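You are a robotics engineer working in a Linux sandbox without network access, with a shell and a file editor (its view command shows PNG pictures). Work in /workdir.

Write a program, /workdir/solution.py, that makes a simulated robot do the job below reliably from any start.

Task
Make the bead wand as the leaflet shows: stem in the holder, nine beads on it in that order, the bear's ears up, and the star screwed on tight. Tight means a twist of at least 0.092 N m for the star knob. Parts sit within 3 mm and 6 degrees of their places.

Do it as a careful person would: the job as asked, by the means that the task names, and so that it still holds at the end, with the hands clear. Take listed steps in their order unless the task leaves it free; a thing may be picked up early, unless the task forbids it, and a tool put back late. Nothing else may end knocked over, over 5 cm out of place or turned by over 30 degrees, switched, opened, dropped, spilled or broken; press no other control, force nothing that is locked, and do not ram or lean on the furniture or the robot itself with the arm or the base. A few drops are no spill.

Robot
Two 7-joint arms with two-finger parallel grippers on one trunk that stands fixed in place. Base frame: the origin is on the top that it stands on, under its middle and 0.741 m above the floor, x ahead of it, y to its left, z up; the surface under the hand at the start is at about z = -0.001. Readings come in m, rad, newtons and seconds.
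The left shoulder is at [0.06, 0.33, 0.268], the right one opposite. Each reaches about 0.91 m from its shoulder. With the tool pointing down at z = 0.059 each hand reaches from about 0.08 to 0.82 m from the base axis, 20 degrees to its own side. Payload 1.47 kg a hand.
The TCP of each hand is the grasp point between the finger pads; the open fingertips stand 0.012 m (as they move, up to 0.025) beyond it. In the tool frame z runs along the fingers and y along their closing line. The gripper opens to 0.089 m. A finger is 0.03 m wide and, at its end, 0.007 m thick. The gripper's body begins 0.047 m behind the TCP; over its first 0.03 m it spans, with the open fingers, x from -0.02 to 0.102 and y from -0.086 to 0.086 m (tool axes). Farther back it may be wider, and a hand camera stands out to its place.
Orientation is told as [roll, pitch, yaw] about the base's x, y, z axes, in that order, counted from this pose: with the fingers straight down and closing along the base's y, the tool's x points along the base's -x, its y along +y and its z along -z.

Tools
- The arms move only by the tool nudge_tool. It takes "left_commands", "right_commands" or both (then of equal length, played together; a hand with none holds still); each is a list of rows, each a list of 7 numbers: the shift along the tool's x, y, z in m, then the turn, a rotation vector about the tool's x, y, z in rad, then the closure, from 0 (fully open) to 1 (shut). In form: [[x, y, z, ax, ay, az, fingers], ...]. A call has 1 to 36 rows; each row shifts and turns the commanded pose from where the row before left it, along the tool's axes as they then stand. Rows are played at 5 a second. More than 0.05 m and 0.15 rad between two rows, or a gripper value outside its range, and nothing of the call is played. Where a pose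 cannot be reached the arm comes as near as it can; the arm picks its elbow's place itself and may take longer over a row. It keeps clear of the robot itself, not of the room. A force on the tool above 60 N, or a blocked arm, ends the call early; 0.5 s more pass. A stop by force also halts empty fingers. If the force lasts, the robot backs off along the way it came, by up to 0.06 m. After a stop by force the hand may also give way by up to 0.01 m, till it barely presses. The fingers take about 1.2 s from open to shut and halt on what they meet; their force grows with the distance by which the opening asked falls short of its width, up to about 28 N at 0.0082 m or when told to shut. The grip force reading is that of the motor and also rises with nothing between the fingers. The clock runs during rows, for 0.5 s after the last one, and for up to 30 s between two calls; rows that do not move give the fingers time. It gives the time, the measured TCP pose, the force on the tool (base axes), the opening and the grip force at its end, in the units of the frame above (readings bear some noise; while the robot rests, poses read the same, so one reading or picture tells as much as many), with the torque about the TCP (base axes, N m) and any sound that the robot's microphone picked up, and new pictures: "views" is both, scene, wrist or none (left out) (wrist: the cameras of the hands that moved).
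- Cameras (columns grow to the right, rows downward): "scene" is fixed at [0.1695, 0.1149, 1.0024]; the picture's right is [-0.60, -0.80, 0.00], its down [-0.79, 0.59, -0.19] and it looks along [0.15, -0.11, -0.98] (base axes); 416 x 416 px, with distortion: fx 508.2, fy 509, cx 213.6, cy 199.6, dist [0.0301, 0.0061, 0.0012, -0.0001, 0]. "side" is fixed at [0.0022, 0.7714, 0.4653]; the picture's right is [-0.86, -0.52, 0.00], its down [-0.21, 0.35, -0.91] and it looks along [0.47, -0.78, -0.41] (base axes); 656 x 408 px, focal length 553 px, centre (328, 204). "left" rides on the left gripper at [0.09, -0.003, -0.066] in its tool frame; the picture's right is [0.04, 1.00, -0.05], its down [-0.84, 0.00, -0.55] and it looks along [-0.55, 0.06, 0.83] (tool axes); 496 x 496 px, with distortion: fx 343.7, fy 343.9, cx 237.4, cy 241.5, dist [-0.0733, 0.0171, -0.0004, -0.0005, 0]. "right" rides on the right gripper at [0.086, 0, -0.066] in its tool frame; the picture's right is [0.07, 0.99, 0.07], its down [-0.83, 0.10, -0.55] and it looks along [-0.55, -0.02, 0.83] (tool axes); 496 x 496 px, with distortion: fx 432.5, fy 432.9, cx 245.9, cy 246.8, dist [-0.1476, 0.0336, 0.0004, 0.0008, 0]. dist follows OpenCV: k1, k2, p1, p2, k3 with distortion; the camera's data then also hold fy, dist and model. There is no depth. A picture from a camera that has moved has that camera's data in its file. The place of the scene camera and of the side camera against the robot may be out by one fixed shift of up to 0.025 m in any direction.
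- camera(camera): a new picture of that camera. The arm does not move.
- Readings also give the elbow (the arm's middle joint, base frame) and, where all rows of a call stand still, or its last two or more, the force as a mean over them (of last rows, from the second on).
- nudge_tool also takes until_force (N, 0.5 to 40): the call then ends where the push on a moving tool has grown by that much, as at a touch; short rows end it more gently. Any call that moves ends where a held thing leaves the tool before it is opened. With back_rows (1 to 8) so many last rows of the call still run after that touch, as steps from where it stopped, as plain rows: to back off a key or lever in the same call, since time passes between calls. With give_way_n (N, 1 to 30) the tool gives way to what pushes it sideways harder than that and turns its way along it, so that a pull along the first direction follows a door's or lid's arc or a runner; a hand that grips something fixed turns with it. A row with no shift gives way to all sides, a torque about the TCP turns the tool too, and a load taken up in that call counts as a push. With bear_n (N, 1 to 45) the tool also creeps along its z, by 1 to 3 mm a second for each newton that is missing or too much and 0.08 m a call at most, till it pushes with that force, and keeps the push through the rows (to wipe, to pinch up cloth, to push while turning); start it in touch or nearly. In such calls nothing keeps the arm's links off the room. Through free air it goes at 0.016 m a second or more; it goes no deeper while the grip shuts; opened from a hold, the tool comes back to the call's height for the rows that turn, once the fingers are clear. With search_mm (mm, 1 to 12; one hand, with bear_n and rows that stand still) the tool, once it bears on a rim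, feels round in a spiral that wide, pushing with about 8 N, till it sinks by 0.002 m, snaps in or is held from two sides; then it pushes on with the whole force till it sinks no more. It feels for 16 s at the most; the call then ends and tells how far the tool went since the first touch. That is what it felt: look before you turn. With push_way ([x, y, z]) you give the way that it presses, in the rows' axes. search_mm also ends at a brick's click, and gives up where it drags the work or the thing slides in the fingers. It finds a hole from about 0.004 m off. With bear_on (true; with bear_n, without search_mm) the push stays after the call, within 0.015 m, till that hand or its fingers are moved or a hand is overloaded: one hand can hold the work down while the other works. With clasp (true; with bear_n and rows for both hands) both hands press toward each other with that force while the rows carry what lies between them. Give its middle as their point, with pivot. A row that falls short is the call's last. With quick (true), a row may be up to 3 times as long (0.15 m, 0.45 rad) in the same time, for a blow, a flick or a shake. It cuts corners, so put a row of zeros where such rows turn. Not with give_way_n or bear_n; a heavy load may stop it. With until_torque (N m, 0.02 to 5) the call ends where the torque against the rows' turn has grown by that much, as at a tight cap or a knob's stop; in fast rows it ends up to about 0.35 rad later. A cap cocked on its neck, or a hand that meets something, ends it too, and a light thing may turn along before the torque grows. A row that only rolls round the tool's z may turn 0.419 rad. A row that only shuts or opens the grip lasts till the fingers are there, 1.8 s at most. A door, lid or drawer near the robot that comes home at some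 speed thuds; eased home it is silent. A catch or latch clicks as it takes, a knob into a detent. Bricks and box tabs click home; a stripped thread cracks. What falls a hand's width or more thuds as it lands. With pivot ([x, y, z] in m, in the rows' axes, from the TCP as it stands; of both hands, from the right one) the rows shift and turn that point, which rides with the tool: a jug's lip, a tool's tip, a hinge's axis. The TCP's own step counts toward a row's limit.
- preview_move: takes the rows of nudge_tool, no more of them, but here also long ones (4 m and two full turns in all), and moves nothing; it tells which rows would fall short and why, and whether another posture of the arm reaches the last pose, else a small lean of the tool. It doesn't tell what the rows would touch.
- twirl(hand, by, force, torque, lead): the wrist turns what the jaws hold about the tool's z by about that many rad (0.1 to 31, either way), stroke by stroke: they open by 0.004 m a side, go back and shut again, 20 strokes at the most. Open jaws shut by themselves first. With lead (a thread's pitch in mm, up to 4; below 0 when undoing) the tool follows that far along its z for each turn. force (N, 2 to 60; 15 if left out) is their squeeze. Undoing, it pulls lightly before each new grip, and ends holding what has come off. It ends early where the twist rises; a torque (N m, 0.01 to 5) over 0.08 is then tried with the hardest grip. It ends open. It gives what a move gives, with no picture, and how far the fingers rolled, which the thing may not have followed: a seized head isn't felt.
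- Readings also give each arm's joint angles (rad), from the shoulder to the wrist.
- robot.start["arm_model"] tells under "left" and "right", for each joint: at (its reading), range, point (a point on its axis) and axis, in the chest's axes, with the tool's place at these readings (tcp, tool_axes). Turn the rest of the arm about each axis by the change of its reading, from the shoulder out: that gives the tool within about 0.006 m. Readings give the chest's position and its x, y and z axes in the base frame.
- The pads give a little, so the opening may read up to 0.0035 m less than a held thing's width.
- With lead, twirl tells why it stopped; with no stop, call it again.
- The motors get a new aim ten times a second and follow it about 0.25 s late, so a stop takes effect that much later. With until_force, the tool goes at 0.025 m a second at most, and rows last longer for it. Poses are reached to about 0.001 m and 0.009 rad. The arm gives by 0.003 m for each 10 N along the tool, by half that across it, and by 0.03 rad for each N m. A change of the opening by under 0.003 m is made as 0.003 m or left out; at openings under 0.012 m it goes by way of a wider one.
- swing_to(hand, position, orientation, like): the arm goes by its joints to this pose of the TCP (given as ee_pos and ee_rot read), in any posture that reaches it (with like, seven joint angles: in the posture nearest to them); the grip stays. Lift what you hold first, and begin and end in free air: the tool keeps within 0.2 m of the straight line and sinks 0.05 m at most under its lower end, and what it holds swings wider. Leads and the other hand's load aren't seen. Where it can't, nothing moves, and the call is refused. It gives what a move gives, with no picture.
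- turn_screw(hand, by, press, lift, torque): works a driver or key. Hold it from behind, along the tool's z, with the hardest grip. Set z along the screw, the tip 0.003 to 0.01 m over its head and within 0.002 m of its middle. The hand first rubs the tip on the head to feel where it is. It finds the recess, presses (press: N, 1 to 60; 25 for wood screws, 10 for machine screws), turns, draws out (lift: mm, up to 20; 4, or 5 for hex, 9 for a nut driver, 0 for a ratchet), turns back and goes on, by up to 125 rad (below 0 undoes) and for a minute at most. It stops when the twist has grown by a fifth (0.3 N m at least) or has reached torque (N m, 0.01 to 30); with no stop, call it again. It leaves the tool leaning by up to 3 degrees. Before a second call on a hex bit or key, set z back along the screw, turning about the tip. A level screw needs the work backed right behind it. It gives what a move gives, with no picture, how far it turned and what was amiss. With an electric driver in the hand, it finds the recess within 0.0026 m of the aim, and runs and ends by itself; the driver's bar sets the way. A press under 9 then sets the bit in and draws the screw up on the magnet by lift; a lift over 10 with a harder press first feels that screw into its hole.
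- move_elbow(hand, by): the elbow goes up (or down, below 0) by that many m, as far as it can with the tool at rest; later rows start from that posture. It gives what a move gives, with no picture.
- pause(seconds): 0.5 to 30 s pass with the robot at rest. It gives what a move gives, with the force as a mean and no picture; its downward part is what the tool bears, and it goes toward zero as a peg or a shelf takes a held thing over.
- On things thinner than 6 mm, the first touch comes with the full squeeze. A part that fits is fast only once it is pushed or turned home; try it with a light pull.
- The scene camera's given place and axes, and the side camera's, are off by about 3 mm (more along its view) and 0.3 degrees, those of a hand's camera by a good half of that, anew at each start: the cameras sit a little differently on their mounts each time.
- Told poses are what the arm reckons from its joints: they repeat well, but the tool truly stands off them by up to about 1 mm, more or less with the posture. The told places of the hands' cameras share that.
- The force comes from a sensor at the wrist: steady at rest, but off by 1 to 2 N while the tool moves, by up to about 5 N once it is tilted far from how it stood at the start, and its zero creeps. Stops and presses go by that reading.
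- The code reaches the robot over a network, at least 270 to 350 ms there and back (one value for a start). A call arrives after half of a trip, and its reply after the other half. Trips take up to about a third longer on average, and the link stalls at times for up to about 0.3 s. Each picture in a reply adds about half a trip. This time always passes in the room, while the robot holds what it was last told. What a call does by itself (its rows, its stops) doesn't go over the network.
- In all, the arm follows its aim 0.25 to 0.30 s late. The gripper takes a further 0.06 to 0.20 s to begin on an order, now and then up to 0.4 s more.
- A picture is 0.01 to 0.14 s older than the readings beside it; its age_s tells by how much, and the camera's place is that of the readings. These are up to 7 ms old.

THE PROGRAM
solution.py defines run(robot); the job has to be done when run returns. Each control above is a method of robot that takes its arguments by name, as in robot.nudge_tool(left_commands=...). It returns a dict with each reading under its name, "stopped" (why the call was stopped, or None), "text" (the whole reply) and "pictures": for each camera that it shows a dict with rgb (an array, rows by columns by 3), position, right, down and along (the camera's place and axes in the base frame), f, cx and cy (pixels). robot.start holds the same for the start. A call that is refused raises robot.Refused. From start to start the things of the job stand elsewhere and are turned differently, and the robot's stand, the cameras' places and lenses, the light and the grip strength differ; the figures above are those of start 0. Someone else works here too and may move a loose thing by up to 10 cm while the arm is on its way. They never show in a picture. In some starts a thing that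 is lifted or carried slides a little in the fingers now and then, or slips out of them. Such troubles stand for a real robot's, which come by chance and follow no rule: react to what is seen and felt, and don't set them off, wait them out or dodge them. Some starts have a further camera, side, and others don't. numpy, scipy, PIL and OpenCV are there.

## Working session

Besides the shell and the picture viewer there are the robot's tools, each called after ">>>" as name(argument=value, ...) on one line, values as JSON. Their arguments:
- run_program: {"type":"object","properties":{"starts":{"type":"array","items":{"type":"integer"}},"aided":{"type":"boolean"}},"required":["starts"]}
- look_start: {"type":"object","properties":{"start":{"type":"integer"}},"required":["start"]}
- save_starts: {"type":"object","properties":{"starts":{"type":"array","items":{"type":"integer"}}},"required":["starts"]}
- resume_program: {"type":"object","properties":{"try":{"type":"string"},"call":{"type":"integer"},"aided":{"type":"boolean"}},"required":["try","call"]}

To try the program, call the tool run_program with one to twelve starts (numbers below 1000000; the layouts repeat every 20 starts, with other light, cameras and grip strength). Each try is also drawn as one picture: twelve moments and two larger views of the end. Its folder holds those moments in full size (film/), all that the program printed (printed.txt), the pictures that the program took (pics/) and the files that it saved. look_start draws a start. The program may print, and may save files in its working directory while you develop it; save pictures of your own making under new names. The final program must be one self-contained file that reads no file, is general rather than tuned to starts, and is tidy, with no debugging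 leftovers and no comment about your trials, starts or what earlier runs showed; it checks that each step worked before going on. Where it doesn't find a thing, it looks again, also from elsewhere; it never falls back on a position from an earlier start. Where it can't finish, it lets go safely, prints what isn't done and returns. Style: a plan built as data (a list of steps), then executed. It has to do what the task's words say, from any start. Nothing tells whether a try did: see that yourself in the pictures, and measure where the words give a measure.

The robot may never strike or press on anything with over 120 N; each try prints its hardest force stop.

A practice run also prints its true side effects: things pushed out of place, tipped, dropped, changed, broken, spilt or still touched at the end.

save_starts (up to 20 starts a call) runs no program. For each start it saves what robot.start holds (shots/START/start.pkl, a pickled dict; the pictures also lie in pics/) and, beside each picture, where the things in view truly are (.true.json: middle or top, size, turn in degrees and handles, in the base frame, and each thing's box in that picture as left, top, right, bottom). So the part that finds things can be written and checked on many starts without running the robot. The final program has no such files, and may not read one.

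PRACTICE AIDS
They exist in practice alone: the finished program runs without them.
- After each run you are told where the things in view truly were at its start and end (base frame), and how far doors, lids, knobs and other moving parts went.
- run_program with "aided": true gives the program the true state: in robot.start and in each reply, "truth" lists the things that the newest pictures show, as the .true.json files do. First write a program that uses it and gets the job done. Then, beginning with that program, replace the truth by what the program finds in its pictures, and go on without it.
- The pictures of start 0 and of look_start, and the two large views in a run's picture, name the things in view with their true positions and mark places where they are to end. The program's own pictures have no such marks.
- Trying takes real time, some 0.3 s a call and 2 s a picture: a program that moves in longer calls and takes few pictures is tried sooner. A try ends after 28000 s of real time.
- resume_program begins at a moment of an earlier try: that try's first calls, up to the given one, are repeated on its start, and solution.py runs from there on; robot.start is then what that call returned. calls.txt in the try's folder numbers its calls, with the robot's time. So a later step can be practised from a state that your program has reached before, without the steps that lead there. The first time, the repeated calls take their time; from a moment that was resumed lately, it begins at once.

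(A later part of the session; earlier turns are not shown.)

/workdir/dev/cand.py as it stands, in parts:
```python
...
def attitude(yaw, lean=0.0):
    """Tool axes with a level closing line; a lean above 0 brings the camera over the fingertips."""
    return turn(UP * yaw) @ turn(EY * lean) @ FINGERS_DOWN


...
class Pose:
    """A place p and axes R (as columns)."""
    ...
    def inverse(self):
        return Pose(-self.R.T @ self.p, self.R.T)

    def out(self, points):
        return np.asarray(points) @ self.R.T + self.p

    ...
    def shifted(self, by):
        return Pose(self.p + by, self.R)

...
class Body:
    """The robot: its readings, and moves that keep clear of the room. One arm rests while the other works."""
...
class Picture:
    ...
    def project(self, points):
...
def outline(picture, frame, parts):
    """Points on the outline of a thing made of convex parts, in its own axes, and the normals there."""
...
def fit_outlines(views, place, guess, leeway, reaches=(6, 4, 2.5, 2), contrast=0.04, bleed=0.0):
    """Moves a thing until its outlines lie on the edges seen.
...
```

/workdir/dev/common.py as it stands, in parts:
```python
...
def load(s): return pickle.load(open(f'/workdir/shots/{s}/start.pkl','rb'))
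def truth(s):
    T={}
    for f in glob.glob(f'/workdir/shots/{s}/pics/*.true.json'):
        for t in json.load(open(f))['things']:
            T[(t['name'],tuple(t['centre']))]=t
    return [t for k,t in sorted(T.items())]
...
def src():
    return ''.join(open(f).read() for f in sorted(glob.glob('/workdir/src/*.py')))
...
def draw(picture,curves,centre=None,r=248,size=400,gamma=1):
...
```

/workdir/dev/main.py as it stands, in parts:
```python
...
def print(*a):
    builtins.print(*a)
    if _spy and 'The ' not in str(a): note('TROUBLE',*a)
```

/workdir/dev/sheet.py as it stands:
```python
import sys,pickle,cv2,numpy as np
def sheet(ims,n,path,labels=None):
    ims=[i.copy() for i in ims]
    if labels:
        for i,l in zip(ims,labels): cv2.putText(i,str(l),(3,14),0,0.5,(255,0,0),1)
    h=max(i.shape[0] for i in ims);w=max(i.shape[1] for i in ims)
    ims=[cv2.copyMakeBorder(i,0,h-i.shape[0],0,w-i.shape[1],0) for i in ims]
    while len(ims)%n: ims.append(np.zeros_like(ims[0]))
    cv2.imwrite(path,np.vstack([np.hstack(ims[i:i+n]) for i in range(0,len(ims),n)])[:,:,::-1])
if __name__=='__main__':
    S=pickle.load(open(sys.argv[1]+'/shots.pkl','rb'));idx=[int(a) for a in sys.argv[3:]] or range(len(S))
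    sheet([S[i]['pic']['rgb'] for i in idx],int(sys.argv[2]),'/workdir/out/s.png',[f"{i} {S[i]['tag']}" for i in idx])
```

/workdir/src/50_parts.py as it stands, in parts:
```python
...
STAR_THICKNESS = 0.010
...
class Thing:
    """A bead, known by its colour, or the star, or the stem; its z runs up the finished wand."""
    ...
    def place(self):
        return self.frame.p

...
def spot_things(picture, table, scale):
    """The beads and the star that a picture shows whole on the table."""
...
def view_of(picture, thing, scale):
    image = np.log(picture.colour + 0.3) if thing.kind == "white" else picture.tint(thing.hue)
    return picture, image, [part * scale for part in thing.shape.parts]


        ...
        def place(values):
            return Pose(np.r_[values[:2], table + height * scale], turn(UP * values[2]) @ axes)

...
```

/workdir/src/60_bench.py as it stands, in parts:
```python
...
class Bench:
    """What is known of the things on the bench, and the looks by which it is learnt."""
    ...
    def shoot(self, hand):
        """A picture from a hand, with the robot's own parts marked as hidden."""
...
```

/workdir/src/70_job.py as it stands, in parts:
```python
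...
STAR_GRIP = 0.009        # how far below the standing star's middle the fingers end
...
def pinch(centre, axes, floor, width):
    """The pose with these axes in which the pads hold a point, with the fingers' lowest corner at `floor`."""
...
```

```bash
cd /workdir && sed -n 1,445p src/50_parts.py
```

```text
# ------------------------------------------------------------------------------------------------
# The kit. Its sizes are those of a kit whose stem is 0.2 m long; the true scale is measured.
# ------------------------------------------------------------------------------------------------

STEM_LENGTH = 0.2
HANDLE_LENGTH = 0.0615
HANDLE_RADIUS = 0.00693
SHOULDER = 0.0653
HOLDER_HEIGHT = 0.0315
SOCKET_DEPTH = 0.0245
FLANGE_HEIGHT = 0.005
FLANGE_RADIUS = 0.0275
BOSS_RADIUS = 0.015
SOCKET_RADIUS = 0.0084
HUB_RADIUS = 0.0064
STAR_CENTRE = 0.024
STAR_RADIUS = 0.0166
STAR_THICKNESS = 0.010
EAR_SPAN = 0.0107
EAR_HEIGHT = 0.0092
HOLE_CONTRAST = 0.4      # by how much a bead's hole is darker than the face round it, at least
UPSIDE_DOWN = Pose(np.zeros(3), np.diag([1.0, -1.0, -1.0]))


def hexagon(radius):
    return heading(np.arange(6) * np.pi / 3) * radius


def lathe(*profile):
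    """Points on a round body with the given (radius, height) pairs."""
    return np.vstack([ring(UP * height, UP, radius, 32) for radius, height in profile])


def ball(radius):
    heights = np.linspace(-0.8, 0.8, 11)
    return lathe(*zip(radius * np.sqrt(1 - heights ** 2), radius * heights))


def star_parts():
    """The hub and the five points, about the star's middle; its faces look along y."""
    parts = [lathe((HUB_RADIUS, -STAR_CENTRE), (HUB_RADIUS, -0.011))]
    for point in np.pi / 2 + np.arange(5) * 2 * np.pi / 5:
        directions = heading(point + np.array([0, -1, -0.04, 0.04, 1]) * np.pi / 5)[:, :2]
        corners = directions * np.array([0, 0.51, 0.95, 0.95, 0.51])[:, None]
        parts.append(slab(corners * STAR_RADIUS, -STAR_THICKNESS / 2, STAR_THICKNESS / 2)[:, [0, 2, 1]])
    return parts


@dataclass(frozen=True, eq=False)
class Shape:
    """Convex parts about the middle, the half width that is gripped, and the reach down, up and all round."""
    parts: list
    half_width: float
    foot: float
    top: float
    reach: float


ROUND = Shape([ball(0.009)], 0.009, 0.0072, 0.0072, 0.009)
BEAR = Shape([ball(0.012)], 0.012, 0.0096, 0.0096, 0.0125)
RING = Shape([lathe((0.0078, -0.0048), (0.0085, -0.004), (0.0085, 0.004), (0.0078, 0.0048))],
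             0.0085, 0.0048, 0.0048, 0.0095)
CUBE = Shape([np.vstack([np.array(signs) * (0.0064 + 0.0008 * np.eye(3))
                         for signs in itertools.product((-1, 1), repeat=3)])], 0.0072, 0.0072, 0.0072, 0.0105)
STAR = Shape(star_parts(), STAR_THICKNESS / 2, STAR_CENTRE, STAR_RADIUS, 0.024)
HANDLE = np.vstack([hexagon(0.0058), slab(hexagon(HANDLE_RADIUS)[:, :2], 0.001, HANDLE_LENGTH)])
COLLAR = lathe((0.0053, HANDLE_LENGTH), (0.0053, SHOULDER))
REST_HEIGHT = 0.0166
REST = [((-0.0155, -0.03, -0.005), (0.0155, -0.012, 0.139)), ((-0.015, -0.03, 0.011), (0.015, -0.002, 0.019)),
        ((-0.015, -0.03, 0.053), (0.015, -0.002, 0.061)), ((-0.015, -0.03, 0.111), (0.015, 0.003, 0.12))]
SHAPES = {"white": RING, "brown": BEAR, "red": CUBE, "yellow": CUBE, "blue": CUBE,
          "orange": ROUND, "green": ROUND, "purple": ROUND, "pink": ROUND, "star": STAR}


@dataclass(eq=False)
class Thing:
    """A bead, known by its colour, or the star, or the stem; its z runs up the finished wand."""
    kind: str
    frame: Pose
    hue: float

    @property
    def shape(self):
        return SHAPES[self.kind]

    @property
    def place(self):
        return self.frame.p

    @property
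    def axis(self):
        return self.frame.R[:, 2]

    @property
    def upright(self):
        return self.axis[2] > 0.95

    def at(self, frame):
        return Thing(self.kind, frame, self.hue)


def blobs(mask, least):
    """The connected patches of a mask with their holes filled, each as an array of pixels."""
    labels, _ = ndimage.label(ndimage.binary_fill_holes(ndimage.binary_opening(mask)))
    for index, (rows, columns) in enumerate(ndimage.find_objects(labels), 1):
        pixels = np.argwhere(labels[rows, columns] == index)[:, ::-1] + (columns.start, rows.start)
        if len(pixels) >= least:
            yield pixels


def hue_of(picture, pixels):
    """The prevailing hue of the vivid ones among these pixels."""
    columns, rows = np.clip(np.round(pixels).astype(int), 0, picture.size - 1).T
    weight = picture.vivid[rows, columns] * picture.saturation[rows, columns]
    return np.degrees(np.angle(weight @ np.exp(1j * np.radians(picture.hue[rows, columns])))) % 360


HUE_BANDS = {"pink": (292, 356), "red": (344, 378), "orange": (5, 37), "yellow": (32, 68),
             "green": (110, 180), "blue": (184, 232), "purple": (234, 290)}


def warm_colour(hue, saturation):
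    """Tells apart the four colours whose bands overlap."""
    hue = wrap(hue, 360)
    if (saturation - 0.56) / 0.1 + (hue + 10) / 8 < 0:
        return "pink"
    return "red" if hue < 15 else "orange" if hue < 35.5 else "yellow"


def coloured_blobs(picture, least):
    for colour, (low, high) in HUE_BANDS.items():
        for pixels in blobs(picture.tinted((low + high) / 2, (high - low) / 2), least):
            yield colour, pixels


# ------------------------------------------------------------------------------------------------
# The leaflet. Places on it count in widths, to the right and up from the middle of its lower edge.
# ------------------------------------------------------------------------------------------------

LEAFLET_SLOPE = np.radians(60)
LEAFLET_HEIGHT = 0.72
PANELS = np.array([(-0.381 + 0.1897 * (i % 4), 0.526 - 0.2035 * (i // 4)) for i in range(12)])
BEAD_PANELS = PANELS[1:10]
LEAFLET_MARKS = [("yellow", (0.013, 0.146)), ("yellow", (0.383, 0.628)), ("pink", (0.383, 0.17))]


def on_leaflet(stand, spots, table):
    """Where spots on the leaflet lie; stand is its x, y, the bearing that it is read along, and its width."""
    x, y, yaw, width = np.moveaxis(np.asarray(stand, float), -1, 0)
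    spots, ahead = np.asarray(spots, float), heading(yaw)
    upward = ahead * np.cos(LEAFLET_SLOPE) + UP * np.sin(LEAFLET_SLOPE)
    origin = np.stack([x, y, np.full_like(x, table + 0.003)], -1)
    return origin + width[..., None] * (spots[..., :1] * np.cross(ahead, UP) + spots[..., 1:] * upward)


def find_leaflet(picture, table):
    """How many of the leaflet's drawings the picture shows, and how the leaflet stands."""
    seen = [(colour, pixels.mean(0), np.sqrt(len(pixels))) for colour, pixels in coloured_blobs(picture, 90)
            if picture.inside(pixels, 1).all()]
    if len(seen) < 4:
        return 0, None
    colours, middles, sizes = (np.array(column) for column in zip(*seen))
    spots = np.vstack([BEAD_PANELS, [spot for _, spot in LEAFLET_MARKS]])
    allowed = np.array([colours != ""] * 9 + [colours == colour for colour, _ in LEAFLET_MARKS])

    def misses(stands):
        points = on_leaflet(stands[:, None], spots, table)
        widths = stands[:, 3, None, None] / np.maximum(picture.pixel_size(points), 1e-5)[..., None]
        apart = norm(picture.project(points)[:, :, None] - middles) / widths
        return np.where(allowed & (sizes / widths > 0.04) & (sizes / widths < 0.14), apart, 1.0)

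    stands = []
    for yaw, width, spot in itertools.product(np.arange(-0.6, 0.61, 0.05), np.arange(0.37, 0.48, 0.025), BEAD_PANELS):
        offset = on_leaflet((0, 0, yaw, width), spot, table)
        stands += [(*(at - offset)[:2], yaw, width) for at in picture.on_plane(middles, offset)]
    stands = np.array([stand for stand in stands if 0.25 < stand[0] < 0.75 and abs(stand[1]) < 0.45])
    if not len(stands):
        return 0, None
    stand = stands[np.argmax(np.maximum(0, 1 - (misses(stands).min(2) / 0.05) ** 2).sum(1))]
    for bound in (0.05, 0.025):
        apart = misses(stand[None])[0]
        used = apart.min(1) < bound
        if used.sum() < 4:
            return 0, None
        goals = middles[apart.argmin(1)[used]]
        stand = optimize.least_squares(lambda s: (picture.project(on_leaflet(s, spots[used], table)) - goals).ravel(),
                                       stand, loss="soft_l1").x
    return int((misses(stand[None])[0].min(1) < 0.025).sum()), stand


def read_panel(picture, stand, panel, table):
    """The kind of bead that a panel shows, or None where the picture doesn't tell."""
    def pixels(offsets):
        return picture.project(on_leaflet(stand, panel + np.array(list(offsets)), table))

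    def grid(xs, ys):
        return pixels(itertools.product(xs, ys))

    if not picture.clear(grid((-0.07, 0, 0.07), (-0.05, 0, 0.05))).all():
        return None
    middle = grid(np.linspace(-0.033, 0.033, 9), np.linspace(-0.033, 0.003, 7))
    paper = np.median(sample(picture.colour, grid((-0.072, 0.072), np.linspace(-0.03, 0.03, 9))), 0)
    inks = cv2.cvtColor(np.float32([sample(picture.colour, middle) / paper]), cv2.COLOR_RGB2HSV)[0]
    coloured = inks[:, 1] > 0.22
    if coloured.mean() < 0.1:
        return "white" if np.median(inks[:, 2]) > 1.04 else None
    if coloured.mean() < 0.35:
        return None
    hue = np.degrees(np.angle(np.exp(1j * np.radians(inks[coloured, 0])).sum()))
    corners = sample(picture.colour, grid((-0.037, 0.037), (-0.037, 0.037))) / paper
    sides = sample(picture.colour, grid((-0.049, 0.049), (-0.005, 0.005))) / paper
    square = np.ptp(corners, axis=1).mean() > np.ptp(sides, axis=1).mean()
    muzzle = np.mean(inks[:, 1] < 0.6 * np.percentile(inks[:, 1], 85)) > 0.15
    shape = BEAR if muzzle else CUBE if square else ROUND
    return min(HUES, key=lambda kind: abs(wrap(HUES[kind] - hue, 360)) + 15 * (SHAPES[kind] is not shape))


def leaflet_solid(stand, table):
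    corners = on_leaflet(stand, [(-0.51, 0), (0.51, 0), (0, LEAFLET_HEIGHT)], table)
    ahead = heading(stand[2])
    right, face = np.cross(ahead, UP), UP * np.cos(LEAFLET_SLOPE) - ahead * np.sin(LEAFLET_SLOPE)
    return Solid(np.array([-right, right, UP, face]), corners[[0, 1, 2, 0]] + 0.003 * face)


# ------------------------------------------------------------------------------------------------
# Finding the parts
# ------------------------------------------------------------------------------------------------

def pale_blobs(picture, table):
    """The plain patches that are lighter than the table round them and end at a sharp edge."""
    span = int(0.035 * picture.focal[0] / (picture.camera.p[2] - table)) * 2 + 1
    light = cv2.GaussianBlur(picture.light, (0, 0), 1.0)
    around = cv2.medianBlur(np.clip(light * 100, 0, 255).astype(np.uint8), int(np.clip(span, 15, 201))) / 100
    pale = (light > 0.5) & (picture.saturation < 0.25)
    masks = [pale & (light > lighter * around + 0.02) for lighter in (1.1, 1.03)]
    for pixels in itertools.chain(*(blobs(mask, 40) for mask in masks)):
        if len(pixels) < 5000:
            rim, normals = along_edge(cv2.convexHull(pixels)[:, 0].astype(float))
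            if np.percentile(sample(light, rim - 2 * normals) / sample(light, rim + 2.5 * normals), 25) > 1.12:
                yield "white", pixels


def along_edge(corners):
    """Evenly spaced points on a convex polygon, and the outward normals there."""
    side, share, normals = walk_round(corners)
    return corners[side] * (1 - share) + np.roll(corners, -1, 0)[side] * share, normals


def blank_rest(picture, rest, scale):
    """Makes the wooden rest count as colourless, and with it any narrow strip that shows beyond its outline."""
    parts = [np.maximum(list(itertools.product(*zip(*corners))), (-1, -REST_HEIGHT, -1)) for corners in REST]
    covered = np.max([picture.cover(rest.out(scale * part), 1) for part in parts], 0)
    reach = int(0.004 / max(picture.pixel_size(rest.out(scale * parts[0].mean(0))), 0.0004))
    disc = cv2.getStructuringElement(cv2.MORPH_ELLIPSE, (2 * reach + 1,) * 2)
    wood = picture.tinted(30, 28)
    broad = cv2.morphologyEx(ndimage.binary_fill_holes(wood) * (1 - covered), cv2.MORPH_OPEN, disc)
    picture.vivid &= ~(wood & (cv2.dilate(covered, disc, iterations=2) > broad))


def spot_things(picture, table, scale):
    """The beads and the star that a picture shows whole on the table."""
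    things = []
    for kind, pixels in sorted([*coloured_blobs(picture, 40), *pale_blobs(picture, table)], key=lambda b: -len(b[1])):
        ray = picture.rays(pixels.mean(0))
        if ray[2] > -0.5 or not picture.inside(pixels, 1).all() or picture.clear(pixels).mean() < 0.99:
            continue
        place = picture.on_plane(pixels.mean(0), UP * (table + 0.008))
        facing = picture.on_plane(cv2.convexHull(pixels)[:, 0], place, ray) - place
        facing = np.float32(facing @ ring(0, ray, 1, 4)[:2].T * 1000 / scale)
        width, span = 2 * np.sqrt(cv2.contourArea(facing) / np.pi), 2 * cv2.minEnclosingCircle(facing)[1]
        solid = len(pixels) / max(cv2.contourArea(cv2.convexHull(pixels)), 1)
        hue = hue_of(picture, pixels)
        if kind in ("pink", "red", "orange", "yellow"):
            kind = warm_colour(hue, np.median(picture.saturation[pixels[:, 1], pixels[:, 0]]))
        if kind in ("red", "orange") and width > 21:
            kind = "brown"
        if kind == "yellow" and span > 28.5:
            kind = "star"
        least, most = {"star": (19, 45), "brown": (21, 29), "white": (11, 22)}.get(kind, (13, 22))
        slim, full = (1.8, 0.6) if kind == "star" else (1.55, 0.85)
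        if (least < width < most and span < slim * width and solid > full
                and all(norm(level(place - other.place)) > 0.01 for other in things)):
            height = scale * (HUB_RADIUS if kind == "star" else SHAPES[kind].foot)
            things.append(Thing(kind, Pose(picture.on_plane(pixels.mean(0), UP * (table + height)), np.eye(3)), hue))
    return things


def lying(place, angle, pitch=0.0):
    """The frame of a thing whose z points along a bearing, with its x level and its y up."""
    along, across = slanted(angle, np.pi / 2 - pitch), heading(angle + np.pi / 2)
    return Pose(np.asarray(place), np.column_stack([across, np.cross(along, across), along]))


def spot_stem(picture, table):
    """The frame of the lying stem, from either end of its pink handle, and the handle's hue; or None."""
    for pixels in blobs(picture.tinted(338, 27), 150):
        if not picture.clear(pixels, 1).all() or picture.rays(pixels.mean(0))[2] > -0.5:
            continue
        points = picture.on_plane(pixels, UP * (table + REST_HEIGHT))
        middle = points.mean(0)
        _, spread, (along, _, _) = np.linalg.svd(points - middle, full_matrices=False)
        length, width = spread[:2] * np.sqrt(12 / len(points))
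        if 0.05 < length < 0.095 and 0.009 < width < 0.026:
            return lying(middle - along * length / 2, bearing(along)), hue_of(picture, pixels)
    return None


def toward_collar(pictures, stem, scale):
    """The lying stem's frame, with its z toward that end of the handle which bears the yellow collar; or None."""
    collar = scale * np.array(list(itertools.product((-0.003, 0, 0.003), (0.001, 0.004), (0.063, 0.0645))))
    frames = [stem, lying(stem.out(UP * HANDLE_LENGTH * scale), bearing(-stem.R[:, 2]))]
    yellow = np.min([sample(picture.saturation * (np.abs(picture.hue - 44) < 18),
                            picture.project([frame.out(collar) for frame in frames])).mean(1)
                     for picture in pictures], 0)
    return frames[np.argmax(yellow)] if np.ptp(yellow) > 0.1 else None


def fit_stem(pictures, stem, hue, scale, rise=0.0):
    """The frame of the lying stem, up to `rise` higher or lower than thought, and the share of edges found."""
    views = [(picture, picture.tint(hue), [HANDLE * scale]) for picture in pictures]
    values, found = fit_outlines(views, lambda values: lying(values[:3], values[3]), [*stem.p, bearing(stem.R[:, 2])],
                                 [0.02, 0.02, rise, 0.3], (16, 12, 8, 4, 2), bleed=1)
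    return lying(values[:3], values[3]), found


def slid(hold, about, values):
    """A held thing's frame after a slide along the tool's axes and a turn between the pads."""
    return hold.turned(EY * values[3], hold.out(about)).shifted(values[:3])


def fit_held_stem(picture, hold, hue, scale):
    """Where the stem is in the fingers, from its collar and the end of its handle."""
    picture.hidden[:] = 0
    shaded = copy.copy(picture)
    shaded.hidden = picture.cover((picture.tool @ hold).out(scale * lathe((0.011, 0.036), (0.016, 0.07))))
    views = [(shaded, picture.tint(hue), [HANDLE * scale]), (picture, picture.tint(48), [COLLAR * scale])]
    values, found = fit_outlines(views, lambda values: picture.tool @ slid(hold, UP * 0.04, values), np.zeros(4),
                                 [0.0003, 0.0003, 0.004, 0.1], (14, 10, 6, 3, 2), bleed=1)
    return slid(hold, UP * 0.04, values), found


def stances(shape):
    """The ways of standing on the table that differ in outline, and of the star's lying: axes and height."""
    turns = {CUBE: bearings(12)[:3], STAR: bearings(12)[:6]}.get(shape, [0.0])
    result = [(turn(UP * angle), shape.foot) for angle in turns]
    if shape is STAR:
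        result += [(lying(0, angle, -0.05).R, 0.0056) for angle in bearings(15)]
    return result


def view_of(picture, thing, scale):
    image = np.log(picture.colour + 0.3) if thing.kind == "white" else picture.tint(thing.hue)
    return picture, image, [part * scale for part in thing.shape.parts]


def fit_thing(picture, thing, table, scale, options):
    """A thing on the table in that stance which fits its outline best, and the share of edges found."""
    view, best = view_of(picture, thing, scale), (thing, 0.0)
    for axes, height in options:
        def place(values):
            return Pose(np.r_[values[:2], table + height * scale], turn(UP * values[2]) @ axes)

        bulk = axes @ np.mean([part.mean(0) for part in view[2]], 0)
        start = picture.on_plane(picture.project(thing.place), UP * (table + height * scale) + bulk) - bulk
        values, found = fit_outlines([view], place, [*start[:2], 0], [0.01, 0.01, 2], bleed=0.6)
        if found > best[1] + 0.02:
            best = (thing.at(place(values)), found)
    return best


def hole_contrast(picture, frame, shape, scale):
    """How clearly the picture shows the dark mouth of the hole of a bead that lies so."""
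    facing = frame.R[:, 2] @ unit(picture.camera.p - frame.p)
    if abs(facing) < 0.4:
        return 0.0
    rings = [ring(UP * np.sign(facing) * shape.foot, UP, radius, 10) for radius in (0.001, 0.0042)]
    inner, outer = sample(picture.value, picture.project(frame.out(scale * np.array(rings))))
    return max(0.0, 1 - inner.mean() / np.percentile(outer, 20))


def fit_fallen(pictures, thing, table, scale):
    """A bead that lies on its side, from its hole and its outline; None if no hole shows."""
    shape = thing.shape
    middle = pictures[0].on_plane(pictures[0].project(thing.place), UP * (table + 0.98 * shape.half_width * scale))
    pitches = np.linspace(0, 0.9, 7) if shape in (ROUND, BEAR) else [0.0]
    frames = [lying(middle, angle, pitch) for angle in bearings(48) for pitch in pitches]
    contrast = [sum(hole_contrast(picture, frame, shape, scale) ** 2 for picture in pictures) for frame in frames]
    if max(contrast) < HOLE_CONTRAST ** 2:
        return None
    axis = frames[np.argmax(contrast)].R[:, 2]
    values, found = fit_outlines([view_of(picture, thing, scale) for picture in pictures],
                                 lambda values: lying(values[:3], *values[3:]),
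                                 [*middle, bearing(axis), np.arcsin(axis[2])],
                                 [0.003, 0.003, 0.001, 0.3, 0.2 * max(pitches)], bleed=0.6)
    return thing.at(lying(values[:3], *values[3:])) if found > 0.4 else None


def ears_up(pictures, bear, scale):
    """The bear with its axis toward the end at which ears stand out of its outline; None if neither shows any."""
    votes = np.zeros((2, 48))
    for picture in pictures:
        view = view_of(picture, bear, scale)
        middle, found = fit_outlines([view], lambda p: Pose(p, bear.frame.R), bear.place, [0.002] * 3, bleed=0.6)
        sight = unit(picture.camera.p - middle)
        ears = np.array([ring(end * bear.axis * EAR_HEIGHT, bear.axis, EAR_SPAN, 48) for end in (1, -1)])
        on_ears, on_head = (sample(view[1], picture.project(middle + scale * points))
                            for points in (ears, ring(0, sight, 0.6 * BEAR.half_width)))
        if found > 0.5:
            stand_out = norm(np.cross(ears, sight)) > 1.09 * BEAR.half_width
            votes += stand_out * np.clip(3 * on_ears / max(np.median(on_head), 0.05) - 1, -1, 1)
    upper, lower = (votes[:, :24] + votes[:, 24:]).max(1)
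    if abs(upper - lower) < 1:
        return None
    return bear if upper > lower else bear.at(bear.frame @ UPSIDE_DOWN)


def spot_hole(picture, near, axis, scale):
    """The middle of a hole's mouth near a place on a bead's end face, and how plainly its rims show."""
    rings = np.array([ring(0, axis, radius * scale, 20) for radius in np.arange(0.0021, 0.0062, 0.0004)])
    image = np.log(cv2.GaussianBlur(picture.light, (0, 0), 0.7) + 0.05)
    for span, count in ((0.004, 25), (0.0003, 7)):
        offsets = list(itertools.product(np.linspace(-span, span, count), repeat=2))
        places = near + offsets @ ring(0, axis, 1, 4)[:2]
        steps = np.diff(sample(image, picture.project(places[:, None, None] + rings)), axis=1)
        score = (np.tanh(steps / 0.06).mean(2) ** 4).sum(1)
        near = places[score.argmax()]
    return near, score.max()


def fit_held_bead(picture, thing, hold, scale):
    """Where a bead is in the fingers, from its hole, and how it is tipped, from its outline; None if unseen."""
    frame, end = picture.tool @ hold, UP * thing.shape.foot * scale
    mouth, plainness = spot_hole(picture, frame.out(end), frame.R[:, 2], scale)
    if plainness < 0.3 and norm(mouth - frame.out(end)) > 0.0013:
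        return None
    mouth = picture.tool.into(mouth)
    hold = pose_with(end, mouth, hold.R)
    if thing.shape not in (ROUND, BEAR):
        return hold
    views = [view_of(picture, thing, scale)]
    tilt, found = fit_outlines(views, lambda tilt: picture.tool @ hold.turned(hold.R[:, :2] @ tilt, mouth), np.zeros(2),
                               [0.3, 0.3], (9, 6, 4, 2.5, 2), 0.02, bleed=1)
    return hold.turned(hold.R[:, :2] @ tilt, mouth) if found > 0.7 and norm(tilt) > 0.16 else hold
```

```bash
cd /workdir && grep -c "star part has shifted" runs/*/printed.txt | grep -v ":0"; cat runs/059_start223/pics/420_right.json; ls runs/059_start223
```

```text
runs/017_start19/printed.txt:2
runs/021_start48/printed.txt:1
runs/022_start59/printed.txt:1
runs/027_start104/printed.txt:2
runs/028_start113/printed.txt:1
runs/028_start114/printed.txt:1
runs/031_start123/printed.txt:1
runs/038_start151/printed.txt:1
runs/038_start156/printed.txt:1
runs/042_start165/printed.txt:3
runs/042_start167/printed.txt:1
runs/047_start169/printed.txt:1
runs/048_start180/printed.txt:1
runs/048_start183/printed.txt:1
runs/049_start192/printed.txt:1
runs/049_start193/printed.txt:1
runs/059_start223/printed.txt:4
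{"position": [0.2355, -0.23, 0.1483], "right": [0.8802, 0.4703, 0.0641], "down": [0.3843, -0.7855, 0.4852], "along": [0.2786, -0.4024, -0.8721], "f": 398.3, "cx": 246.7, "cy": 245.1, "fy": 397.9, "dist": [-0.1483, 0.0412, -0.0008, -0.0014, 0], "model": "radial", "age_s": 0.032}calls.txt
film
film.png
pics
printed.txt
solution.py
```

```bash
cd /workdir && cat src/60_bench.py; ls shots | tr '\n' ' ' | cut -c1-600; cat dev/hooks.py dev/main.py
```

```text
# ------------------------------------------------------------------------------------------------
# The bench. Its axes: x away from the robot and y to the left, from the foot of the holder.
# ------------------------------------------------------------------------------------------------

SIGHT = unit((0, -0.15, 1))
HOLDER_TO_LEAFLET = 0.16
BACK_WALL = 0.37
SIDE_WALL = -0.585
REST_SPOT = (0.07, 0.2)
SURVEY = [(0.04, 0.0), (-0.1, 0.0), (-0.02, 0.26), (-0.2, 0.08), (-0.14, -0.22), (0.06, -0.3)]
WIDER_SURVEY = [(0.08, 0.12), (0.08, -0.12), (0.12, 0.36), (-0.14, 0.4), (-0.25, -0.1), (-0.1, -0.42), (0.2, -0.38)]


class Bench:
    """What is known of the things on the bench, and the looks by which it is learnt."""

    def __init__(self, body):
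        self.body, self.room = body, body.room
        self.first_pictures = body.robot.start["pictures"]
        self.first_arms = np.hstack([balls for hand in HANDS
                                     for balls in body.shape(hand, body.posture(hand), body.opening(hand))])[0]
        self.mounts = {hand: body.arms[hand].tool.inverse() @ Picture(self.first_pictures[hand]).camera
                       for hand in HANDS}
        self.shifts = {hand: camera_shift(self.first_pictures[hand], self.mounts[hand]) for hand in HANDS}
        self.greys = {hand: [] for hand in HANDS}
        self.scale = 1.1
        self.leaflet = self.frame = self.socket = self.rest = self.stem = None
        self.tips = []

    def shoot(self, hand):
        """A picture from a hand, with the robot's own parts marked as hidden."""
        body, opening = self.body, self.body.opening(hand)
        data = body.robot.camera(camera=hand)["pictures"][hand]
        if opening > FULL_OPENING - 0.001:
            self.greys[hand].append(unit(Picture(data).grey))
            if self.shifts[hand][0] < 0.8:
                self.shifts[hand] = camera_shift(data, self.mounts[hand])
        shift = self.shifts[hand][1]
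        picture = Picture(data, shift, np.median(self.greys[hand], 0) if self.greys[hand] else None)
        picture.tool = picture.camera @ Pose(-shift, np.eye(3)) @ self.mounts[hand].inverse()
        for part in finger_parts(opening):
            picture.hide(picture.tool.out(part), 1)
        knuckles = hand_balls(opening)[-6:]
        picture.hide_balls(np.column_stack([picture.tool.out(knuckles[:, :3]), 0.8 * knuckles[:, 3]]))
        other = OTHER[hand]
        picture.hide_balls(np.hstack(body.shape(other, body.posture(other), body.opening(other)))[0])
        return picture

    def look(self, target, distance, directions, hands=HANDS):
        """Takes a picture of a place from one of these directions, the earlier ones preferred."""
        ways = []
        for rank, toward in enumerate(directions):
            line = chain(target + 0.03 * toward, target + distance * toward, 0.012, 12)[None]
            if self.room.gap(line, [*self.room.large.values(), *self.room.trunk, *self.room.columns])[0] < 0:
                continue
            for hand, yaw in itertools.product(hands, bearings(12)):
                mount = self.mounts[hand]
                axes = turn_onto(attitude(yaw) @ mount.R @ SIGHT, -toward) @ attitude(yaw)
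                ways.append(Way(hand, [pose_with(mount.out(SIGHT * distance), target, axes)], FULL_OPENING,
                                rank / len(directions) + 2 * (1 + axes[2, 2])))
        return self.shoot(self.body.begin(ways, "a place to look from").hand)

    def overlook(self, target, distance=0.36, hands=HANDS):
        directions = [UP, *(slanted(angle, slant) for slant in (0.25, 0.5) for angle in bearings(6))]
        return self.look(target, distance, directions, hands)

    def look_twice(self, target, distance, angle):
        """Two pictures of a place, from about this bearing and from the opposite one."""
        return [self.look(target, distance, [slanted(side + off, 0.45) for off in (0, -0.4, 0.4, -0.8, 0.8)])
                for side in (angle, angle + np.pi)]

    def look_round(self, target):
        """Slanted pictures of a place from one side after the other, as far as the hands can get there."""
        for side in self.body.chance.uniform(0, 2 * np.pi) + bearings(5):
            with contextlib.suppress(Trouble):
                yield self.look(target, 0.19, [slanted(side + off, slant)
                                               for slant in (0.8, 0.65) for off in (0, -0.3, 0.3)])

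    def place_bench(self, foot, yaw, doubt=0.0):
        self.frame = Pose(foot, turn(UP * yaw))
        self.room.table = foot[2]
        ahead, left, _ = self.frame.R.T
        # Where the arms first stood, there is no wall.
        side_wall = min(SIDE_WALL + doubt, *(self.frame.into(self.first_arms[:, :3])[:, 1] - self.first_arms[:, 3]))
        self.room.large["side wall"] = Solid(np.array([left]), self.frame.out([EY * side_wall]))
        self.room.large["back wall"] = Solid(np.array([-ahead]), self.frame.out([EX * BACK_WALL]))
        self.room.large["tubs"] = box(self.frame, (BACK_WALL - 0.14, -1, -1), (1, 1, 0.075))
        self.room.large["leaflet"] = leaflet_solid(self.leaflet, foot[2])
        self.body.choose_rests()

    def place_leaflet(self, stand):
        self.leaflet = stand
        self.place_bench(np.r_[stand[:2], -0.005] - HOLDER_TO_LEAFLET * heading(stand[2]), stand[2], 0.04)

    def read_leaflet(self):
        """The kinds of the nine beads, from the lowest up."""
        marks, stand = max((find_leaflet(Picture(data), -0.005) for data in self.first_pictures.values()),
                           key=lambda found: found[0])
        if marks >= 6:
            self.place_leaflet(stand)
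        votes = [[] for _ in BEAD_PANELS]
        for aside, slant in ((0, 0.8), (0.3, 0.7), (-0.3, 0.7), (0.5, 0.9), (-0.5, 0.9), (0, 0.5)):
            if self.leaflet is None:
                target, yaw = heading(aside) * 0.55 + UP * 0.2, aside
            else:
                target, yaw = on_leaflet(self.leaflet, BEAD_PANELS.mean(0), self.room.table), self.leaflet[2] - aside
            picture = self.look(target, 0.42, [slanted(yaw + np.pi + off, slant) for off in (0, -0.3, 0.3)])
            marks, stand = find_leaflet(picture, -0.005)
            if marks < 6:
                continue
            self.place_leaflet(stand)
            for seen, panel in zip(votes, BEAD_PANELS):
                seen += filter(None, [read_panel(picture, stand, panel, self.room.table)])
            order = [max(seen, key=seen.count, default=None) for seen in votes]
            if all(seen.count(kind) > max(1, len(seen) / 2) for seen, kind in zip(votes, order)):
                return order
        raise Trouble("the leaflet can't be read")

    def find_holder(self):
        """Measures the socket, and from it the table's height and the kit's scale."""
        for aside in (0, 1, -1):
            near = self.frame.out((-0.03 * abs(aside), 0.1 * aside, 0))
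            sure, foot, scale = spot_holder(self.masked(self.overlook(near, 0.32)), near, 0.09)
            if sure < 0.35:
                continue
            pictures = self.look_twice(foot + UP * 0.03, 0.2, np.pi / 2 + 0.6 * aside)
            mouth, corners, scale, found = fit_holder(pictures, foot, scale)
            if found > 0.45:
                self.socket, self.scale = Pose(mouth, turn(UP * corners)), scale
                self.place_bench(mouth - UP * HOLDER_HEIGHT * scale,
                                 self.leaflet[2] + wrap(corners - self.leaflet[2], np.pi / 3))
                self.room.small["holder"] = Post(mouth, BOSS_RADIUS * scale)
                self.room.small["flange"] = Post(self.frame.p + UP * FLANGE_HEIGHT * scale, FLANGE_RADIUS * scale)
                return
        raise Trouble("the holder isn't to be seen")

    def find_stem(self):
        """The stem where it lies, on its rest or on the table."""
        for spot in [REST_SPOT, *SURVEY, *WIDER_SURVEY]:
            try:
                self.stem = None
                seen = spot_stem(self.masked(self.overlook(self.frame.out((*spot, 0)))), self.room.table)
                if seen is None:
                    continue
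                pictures = self.look_twice(seen[0].out(UP * 0.04), 0.2, bearing(seen[0].R[:, 0]))
            except Trouble:
                continue
            stem, found = fit_stem(pictures, *seen, self.scale, 0.02)
            stem = toward_collar(pictures, stem, self.scale)
            if stem and found > 0.6:
                on_rest = stem.p[2] - self.room.table > 0.7 * REST_HEIGHT * self.scale
                stem.p[2] = self.room.table + self.scale * (REST_HEIGHT if on_rest else 0.87 * HANDLE_RADIUS)
                self.stem = stem
                if on_rest and not self.rest:
                    self.place_rest(stem)
                for picture in pictures:
                    self.take_in(picture)
                return Thing("stem", stem, seen[1])
        raise Trouble("the stem isn't to be seen")

    def place_rest(self, frame):
        """Notes the stem's rest, and forgets the pieces of it that were taken for beads."""
        self.rest = frame
        self.room.small.update({part: box(frame, *np.multiply(part, self.scale)) for part in REST})
        for thing in self.things:
            if self.room.small[REST[0]].distance(level(thing.place) + UP * self.room.table) < 0.005:
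                del self.room.small[thing]

    def masked(self, picture):
        """Hides what could be taken for a bead: the leaflet, the holder, the stem and its rest."""
        spots = list(itertools.product(np.linspace(-0.52, 0.52, 9), np.linspace(0, LEAFLET_HEIGHT + 0.02, 9)))
        picture.hide(on_leaflet(self.leaflet, spots, self.room.table))
        if self.socket:
            top = STEM_LENGTH if self.tips else HOLDER_HEIGHT
            picture.hide(self.frame.out(self.scale * lathe((BOSS_RADIUS, 0), (BOSS_RADIUS, top / 2),
                                                           (BOSS_RADIUS, top))), 1)
        if self.stem:
            picture.hide(self.stem.out(self.scale * HANDLE), 2)
        if self.rest:
            blank_rest(picture, self.rest, self.scale)
        return picture

    def on_table(self, place):
        """Whether a part can lie at this place: not far off, not behind the arms, and not inside anything large."""
        return (place[0] > min(-0.02, 0.25 * abs(place[1]) - 0.09) and norm(place - self.frame.p) < 0.56
                and min(body.distance(place) for body in self.room.things(self.room.small)) > 0)

    def take_in(self, picture):
        """Brings the list of things up to date from a picture, and gives those that it shows."""
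        seen = [thing for thing in spot_things(self.masked(picture), self.room.table, self.scale)
                if self.on_table(thing.place)]
        for thing in self.things:
            rim = ring(thing.place, UP, 1.3 * thing.shape.reach * self.scale, 8)
            in_view = picture.clear(picture.project(rim)).all() and unit(picture.camera.p - thing.place)[2] > 0.75
            if in_view or any(norm(thing.place - other.place) < 0.012 for other in seen):
                self.room.small.pop(thing)
        for thing in seen:
            self.add(thing)
        return seen

    @property
    def things(self):
        return [thing for thing in self.room.small if isinstance(thing, Thing)]

    def add(self, thing):
        upper_half = min(thing.place[2] - self.room.table, thing.shape.top * self.scale)
        self.room.small[thing] = Post(thing.place + UP * upper_half, thing.shape.reach * self.scale)
        return thing

    def survey(self, spots=SURVEY):
        for spot in spots:
            try:
                self.take_in(self.overlook(self.frame.out((*spot, 0))))
            except Trouble:
                continue

    @staticmethod
    def nearest(things, kind, place):
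        return min((thing for thing in things if thing.kind == kind), key=lambda thing: norm(thing.place - place),
                   default=None)

    def find(self, kind, near=None):
        """Looks for a thing of this kind: where one was last seen, round there, then all over the bench."""
        places = [self.frame.out((*spot, 0)) for spot in (*SURVEY, *WIDER_SURVEY)]
        for _ in range(30):
            known = self.nearest(self.things, kind, self.frame.p if near is None else near)
            try:
                if known:
                    del self.room.small[known]
                    places.insert(0, known.place)
                    thing = self.examine(kind, known.place)
                    if thing:
                        return thing
                elif places:
                    self.take_in(self.overlook(places.pop(0)))
            except Trouble:
                continue
        raise Trouble(f"no {kind} part is to be seen")

    def examine(self, kind, near):
        """Looks closely at a thing of this kind near a place, to tell just how it lies; None if there is none."""
        table, scale, pictures = self.room.table, self.scale, [self.overlook(near, 0.21)]
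        rough = self.nearest(self.take_in(pictures[0]), kind, near)
        if rough is None or norm(level(rough.place - near)) > 0.04:
            return None
        del self.room.small[rough]
        standing, found = fit_thing(pictures[0], rough, table, scale, stances(rough.shape))
        stands = found > 0.5 and (rough.shape is STAR
                                  or hole_contrast(pictures[0], standing.frame, rough.shape, scale) > HOLE_CONTRAST)
        if rough.shape is STAR or (stands and rough.shape is not BEAR):
            return self.add(standing) if stands else None
        for picture in self.look_round(rough.place):
            pictures.append(picture)
            thing = standing if stands else fit_fallen(pictures, standing if found > 0.7 else rough, table, scale)
            if thing and thing.shape is BEAR:
                thing = ears_up(pictures, thing, scale)
            if thing and len(pictures) > 2:
                return self.add(thing)
        return None

    def confirm(self, picture, thing):
        """The thing as this picture shows it, if it still lies as it did."""
        stance = (thing.frame.R, (thing.place[2] - self.room.table) / self.scale)
        seen, found = fit_thing(picture, thing, self.room.table, self.scale, [stance])
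        turned = thing.shape in (CUBE, STAR) and seen.frame.R[:, 0] @ thing.frame.R[:, 0] < 0.98
        if found < 0.55 or norm(seen.place - thing.place) > 0.006 or turned:
            raise Trouble(f"the {thing.kind} part is no longer where it was")
        sight, moved = unit(picture.camera.p - thing.place), seen.place - thing.place
        place = seen.place - level(sight) * (level(sight) @ moved)  # a flat view tells little along itself
        return thing.at(Pose(place, (seen if thing.shape in (CUBE, STAR) else thing).frame.R))

    def measure_tip(self, pictures):
        """The rod's tip as two pictures from one hand show it, or else as it was seen before."""
        sights = [(picture.camera.p, spot_tip(picture, self.tip)) for picture in pictures]
        sights = [sight for sight in sights if sight[1] is not None]
        agree = False
        if len(sights) > 1:
            point, miss = meet(*zip(*sights))
            agree = miss < 0.0005 and abs(point[2] - self.tip[2]) < (0.007 if len(self.tips) < 3 else 0.003)
            self.tips += [point] * int(agree)
        places = [origin + ray * (self.tip[2] - origin[2]) / ray[2] for origin, ray in sights]
        if agree:
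            return places[-1]
        return next((place for place in places if norm(place - self.tip) < 0.002), self.tip)

    @property
    def tip(self):
        return np.median(self.tips, 0)

    @property
    def whole_wand(self):
        return Post(self.socket.p + UP * (STEM_LENGTH - SOCKET_DEPTH) * self.scale, BEAR.reach * self.scale)

    def look_at_wand(self, target, slant=0.7):
        return self.look(target, 0.2, [slanted(angle, slant) for angle in self.body.chance.permutation(bearings(8))])

    @property
    def stem_foot(self):
        return self.socket.shifted(-UP * SOCKET_DEPTH * self.scale)

    def stem_stands(self):
        """Whether the stem stands in the holder, right down."""
        foot = self.stem_foot
        self.room.small["rod"] = Post(foot.p + UP * (STEM_LENGTH + SOCKET_DEPTH) * self.scale, 0.008)
        picture = self.look_at_wand(foot.p + UP * 0.05)
        if not shows_colour(picture, "pink", foot.p + UP * 0.04 * self.scale, HANDLE_RADIUS):
            del self.room.small["rod"]
            return False
        place, found = fit_outlines([(picture, picture.tint(48), [COLLAR * self.scale])], lambda p: Pose(p, foot.R),
                                    foot.p, [0.001, 0.001, 0.01], (10, 6, 3, 2), bleed=1)
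        return found > 0.5 and norm(place - foot.p) < 0.006

    def note_stem(self):
        self.tips = [self.stem_foot.p + UP * STEM_LENGTH * self.scale]
        self.room.small["rod"] = Post(self.tip, 0.005)
        self.room.small["stack"] = Post(self.stem_foot.p + UP * SHOULDER * self.scale, HANDLE_RADIUS * self.scale)

    @property
    def stack(self):
        return self.room.small["stack"]

    def bead_sits(self, kind):
        """Whether a bead of this kind now lies on top of the stack."""
        middle = self.stack.top + UP * SHAPES[kind].foot * self.scale
        return shows_colour(self.look_at_wand(middle, 0.5), kind, middle, SHAPES[kind].half_width * self.scale)

    def note_bead(self, kind):
        self.room.small["stack"] = Post(self.stack.top + UP * 2 * SHAPES[kind].foot * self.scale,
                                        max(self.stack.radius, SHAPES[kind].reach * self.scale))

    def star_on_rod(self):
        """The star as it sits on the rod; None if it isn't there."""
        middle = self.tip + UP * (STAR_CENTRE - 0.005) * self.scale
        self.room.small["star"] = Post(middle + UP * STAR_RADIUS * self.scale, STAR_RADIUS * self.scale)
        star, found = fit_thing(self.overlook(middle, 0.19), Thing("star", Pose(middle, np.eye(3)), HUES["yellow"]),
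                                middle[2], self.scale, [(turn(UP * angle), 0.0) for angle in bearings(12)[:6]])
        if found < 0.5 or norm(star.place - middle) > 0.005:
            del self.room.small["star"]
            return None
        return star

0 1 10 1000 1001 1002 1003 1004 1005 1006 1007 1008 1009 1010 1011 1012 1013 1014 1015 1016 1017 1018 1019 1020 1021 1022 1023 1024 1025 1026 1027 1028 1029 1030 1031 1032 1033 1034 1035 1036 1037 1038 1039 1040 1041 1042 1043 1044 1045 1046 1047 1048 1049 1050 1051 1052 1053 1054 1055 1056 1057 1058 1059 1060 1061 1062 1063 1064 1065 1066 1067 1068 1069 1070 1071 1072 1073 1074 1075 1076 1077 1078 1079 1080 1081 1082 1083 1084 1085 1086 1087 1088 1089 1090 1091 1092 1093 1094 1095 1096 1097 1098 1099 11 1100 1101 1102 1103 1104 1105 1106 1107 1108 1109 1110 1111 1112 1113 1114 1115 1116 1117 

# ---- development hooks ----
import pickle, time
np.set_printoptions(precision=4,suppress=True,linewidth=170)
class Spy:
    def __init__(s,robot,verbose=True):
        s._r=robot;s.start=robot.start;s.Refused=robot.Refused;s.log=[];s.truth=list(robot.start.get('truth') or []);s.n=0;s.verbose=verbose;s.tag='';s.last={}
    def __getattr__(s,name):
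        f=getattr(s._r,name)
        def g(**k):
            try: r=f(**k)
            except s.Refused as e:
                (name=='swing_to' or print('   !! refused',name,e));raise
            s.n+=1
            if r.get('truth'): s.truth=r['truth']
            s.last.update({a:b for a,b in r.items() if a not in('pictures','truth')})
            s.log.append(dict(n=s.n,name=name,args=k,reply=r,tag=s.tag,last=dict(s.last)))
            extra=[l for l in r['text'].split('\n') if not l.startswith(('left_','right_','chest','time','taken','left joints allow','right joints allow','stops so far','hardest','head pan'))]
            if s.verbose and (extra or r['stopped']): print(f'   [{s.n}] {name}',' | '.join(extra)[:400])
            return r
        return g
    def save(s): pickle.dump(dict(start=s.start,log=s.log,fits=_fits),open('log.pkl','wb'))
_fits=[]
_fit_outlines=fit_outlines
def fit_outlines(views,place,guess,leeway,*a,**k):
    v,f=_fit_outlines(views,place,guess,leeway,*a,**k)
    import sys
    rec=dict(by=sys._getframe(1).f_code.co_name,values=v,guess=np.array(guess),found=f,views=[])
    for P,im,parts in views:
        rec['views'].append((float(P.rgb[::7,::7].sum()),[P.project(place(x).out(outline(P,place(x),parts)[0])) for x in (np.array(guess,float),v)]))
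    _fits.append(rec);return v,f
_run=run;_carry=carry_out;_spy=None;_job=None;_notes=[]
def note(*a): _notes.append(f'[{_spy.n}] '+' '.join(str(x) for x in a))
def carry_out(job,step):
    global _job
    _job=job;_spy.tag=step.name;r=_carry(job,step);note('STEP',step.name,r,_spy.last.get('time'));return r
def trace(cls,name,fmt):
    f=getattr(cls,name)
    def g(self,*a,**k):
        old=_spy.tag;_spy.tag=name
        try: r=f(self,*a,**k)
        finally: _spy.tag=old
        if fmt: note(name,fmt(self,a,r))
        return r
    setattr(cls,name,g)
def mm(v): return np.round(np.asarray(v)*1e3,1).tolist()
def true_near(p,word=''):
    T=[t for t in _spy.truth if word in t['name']]
    return min(T,key=lambda t:norm(t['centre']-p)) if T else None
def held_txt(J,a,r):
    h=J.held;F=J.body.pose(h.hand)@h.hold;c=F.out(UP*.1*J.bench.scale) if h.thing.kind=='stem' else F.p
    t=true_near(c,'stem' if h.thing.kind=='stem' else '')
    return f"{h.thing.kind} hold {mm(h.hold.p)} lean {np.degrees(upright_lean(h.hold.R[:,2])):.1f} found {_fits[-1]['found']:.2f} open {J.body.opening(h.hand)}"+(f" err {mm((c-t['centre'])@J.body.pose(h.hand).R)} tilt {np.degrees(np.arccos(np.clip(F.R[2,2],-1,1))):.0f} true {t['tilt']}" if t else '')
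trace(Job,'measure_held',held_txt);trace(Job,'measure_held_stem',held_txt)
trace(Job,'take',lambda J,a,r:f"{a[0].kind} {r.hand} cost {r.way.cost:.1f} at {mm(r.thing.place)} axis {r.thing.axis.round(2)} hold {mm(r.hold.p)} w {r.width} table {J.room.table:.4f}")
trace(Job,'bring_to_rod',lambda J,a,r:mm(J.body.pose(J.held.hand).p-r.p));trace(Job,'pull_star_tight',lambda J,a,r:(r,[e['last'][a[0]+'_wrist_torque'][2] for e in _spy.log[-30:]]));trace(Bench,'star_on_rod',lambda B,a,r:r and (mm(r.place-B.tip),round(np.degrees(bearing(r.frame.R[:,0]))),[(t['centre'],t['yaw'],t['tilt']) for t in _spy.truth if 'star' in t['name'] or 'stem' in t['name']]));trace(Job,'turn_over',None);trace(Job,'insert_stem',None);trace(Job,'let_go',None)
trace(Bench,'measure_tip',lambda B,a,r:f"{mm(r-B.tips[0])} n {len(B.tips)} last {mm(B.tips[-1]-B.tips[0])}")
trace(Bench,'find_holder',lambda B,a,r:f"{mm(B.socket.p)} scale {B.scale:.3f} table {B.room.table:.4f} found {_fits[-1]['found']:.2f}")
trace(Bench,'read_leaflet',lambda B,a,r:r);trace(Bench,'examine',lambda B,a,r:(a[0],r and (mm(r.place),r.axis.round(2).tolist())));trace(Bench,'bead_sits',lambda B,a,r:r)
trace(Bench,'stem_stands',lambda B,a,r:(r,mm(_fits[-1]['values']-_fits[-1]['guess']),round(_fits[-1]['found'],2)))
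def run(robot):
    global _spy
    _spy=Spy(robot,verbose=False)
    try: _run(_spy)
    finally:
        for e in _spy.log:
            r=e['reply'];extra=[l for l in r['text'].split('\n') if not l.startswith(('left_','right_','chest','time','taken','left joints allow','right joints allow','stops so far','hardest','head pan'))]
            if extra: _notes.append(f"[{e['n']}]    ({e['tag']}) {e['name']} "+' | '.join(extra)[:220].replace('; the commanded pose now lies on the row\'s line, as far along as the tool got',''))
        _notes.sort(key=lambda l:int(l[1:l.index(']')]));open('notes.txt','w').write('\n'.join(_notes)+'\n');_spy.save()
import builtins
def print(*a):
    builtins.print(*a)
    if _spy and 'The ' not in str(a): note('TROUBLE',*a)
```

>>> save_starts(starts=[223])

```text
shots/223: start.pkl, pics/000_scene.true.json, pics/000_right.true.json, pics/000_left.true.json, pics/000_side.true.json
```

```bash
cd /workdir/dev && cat > e40.py <<'E'
from common import *
G={};exec(src(),G);globals().update({k:v for k,v in G.items() if not k.startswith('__')})
S=load(223)
class R:
    start=S
    def camera(s,camera): return {'pictures':{camera:s.d}}
r=R();b=Body(r);B=Bench(b)
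scale=[max(t['size']) for t in truth(223) if 'stem' in t['name'] and 'rest' not in t['name']][0]/0.2;print(scale)
def pic(n,opening):
    f=f'/workdir/runs/059_start223/pics/{n}_right';d=json.load(open(f+'.json'));d['rgb']=cv2.imread(f+'.png')[...,::-1];r.d=d
    b.reading['right_opening']=opening;return B.shoot('right')
for n in (410,437,467,499): P=pic(n,0.089)
hue=[t.hue for t in spot_things(P,-0.005,scale)];print(hue,[t.kind for t in spot_things(P,-0.005,scale)])
star=Thing('star',Pose(np.array([0.3,0,0.024*scale]),np.eye(3)),hue[0])
g=pinch(star.place,attitude(0),star.place[2]-STAR_GRIP*scale,STAR_THICKNESS*scale);hold=g.inverse()@star.frame;print(hold.p)
ims=[];lab=[]
for n in (389,392,394,420,446,449,451,479,508,511,513):
    P=pic(n,STAR_THICKNESS*scale-0.0003);views=[view_of(P,star,scale)]
    sh,found=fit_outlines(views,lambda s:P.tool@hold.shifted(s),np.zeros(3),[0.002,0.0003,0.001],(8,5,3,2),0.02,bleed=1)
    cur=[P.project((P.tool@hold.shifted(s)).out(outline(P,P.tool@hold.shifted(s),views[0][2])[0])) for s in (sh,)]
    print(n,sh*1e3,found,len(cur[0]))
    ims.append(draw(P,cur,P.project(P.tool.out(hold.p)),70,400,0.6));lab.append(f'{n} {found:.2f}')
sheet(ims,4,'/workdir/out/s.png',lab)
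E
python e40.py
```

```text
1.15
[np.float32(41.908638), np.float32(23.308588)] ['star', 'orange']
[0.     0.     0.0149]
389 [-0.5865 -0.129   0.0241] 1.0 27
392 [-0.5136 -0.1699  0.0312] 1.0 27
394 [-1.3307 -0.0041  6.1379] 1.0 46
420 [ 0.9627 -0.1099  3.3789] 1.0 48
446 [-0.3493 -0.1569  0.0857] 1.0 27
449 [-0.8937 -0.1808  5.5843] 1.0 47
451 [-1.112  -0.1622  5.7768] 1.0 48
479 [-0.0825 -0.1282  4.9942] 1.0 47
508 [ 0.348  -0.1057  1.5074] 1.0 45
511 [ 0.2087 -0.0897  1.5822] 1.0 45
513 [ 0.2697 -0.1063  1.4953] 1.0 45
```

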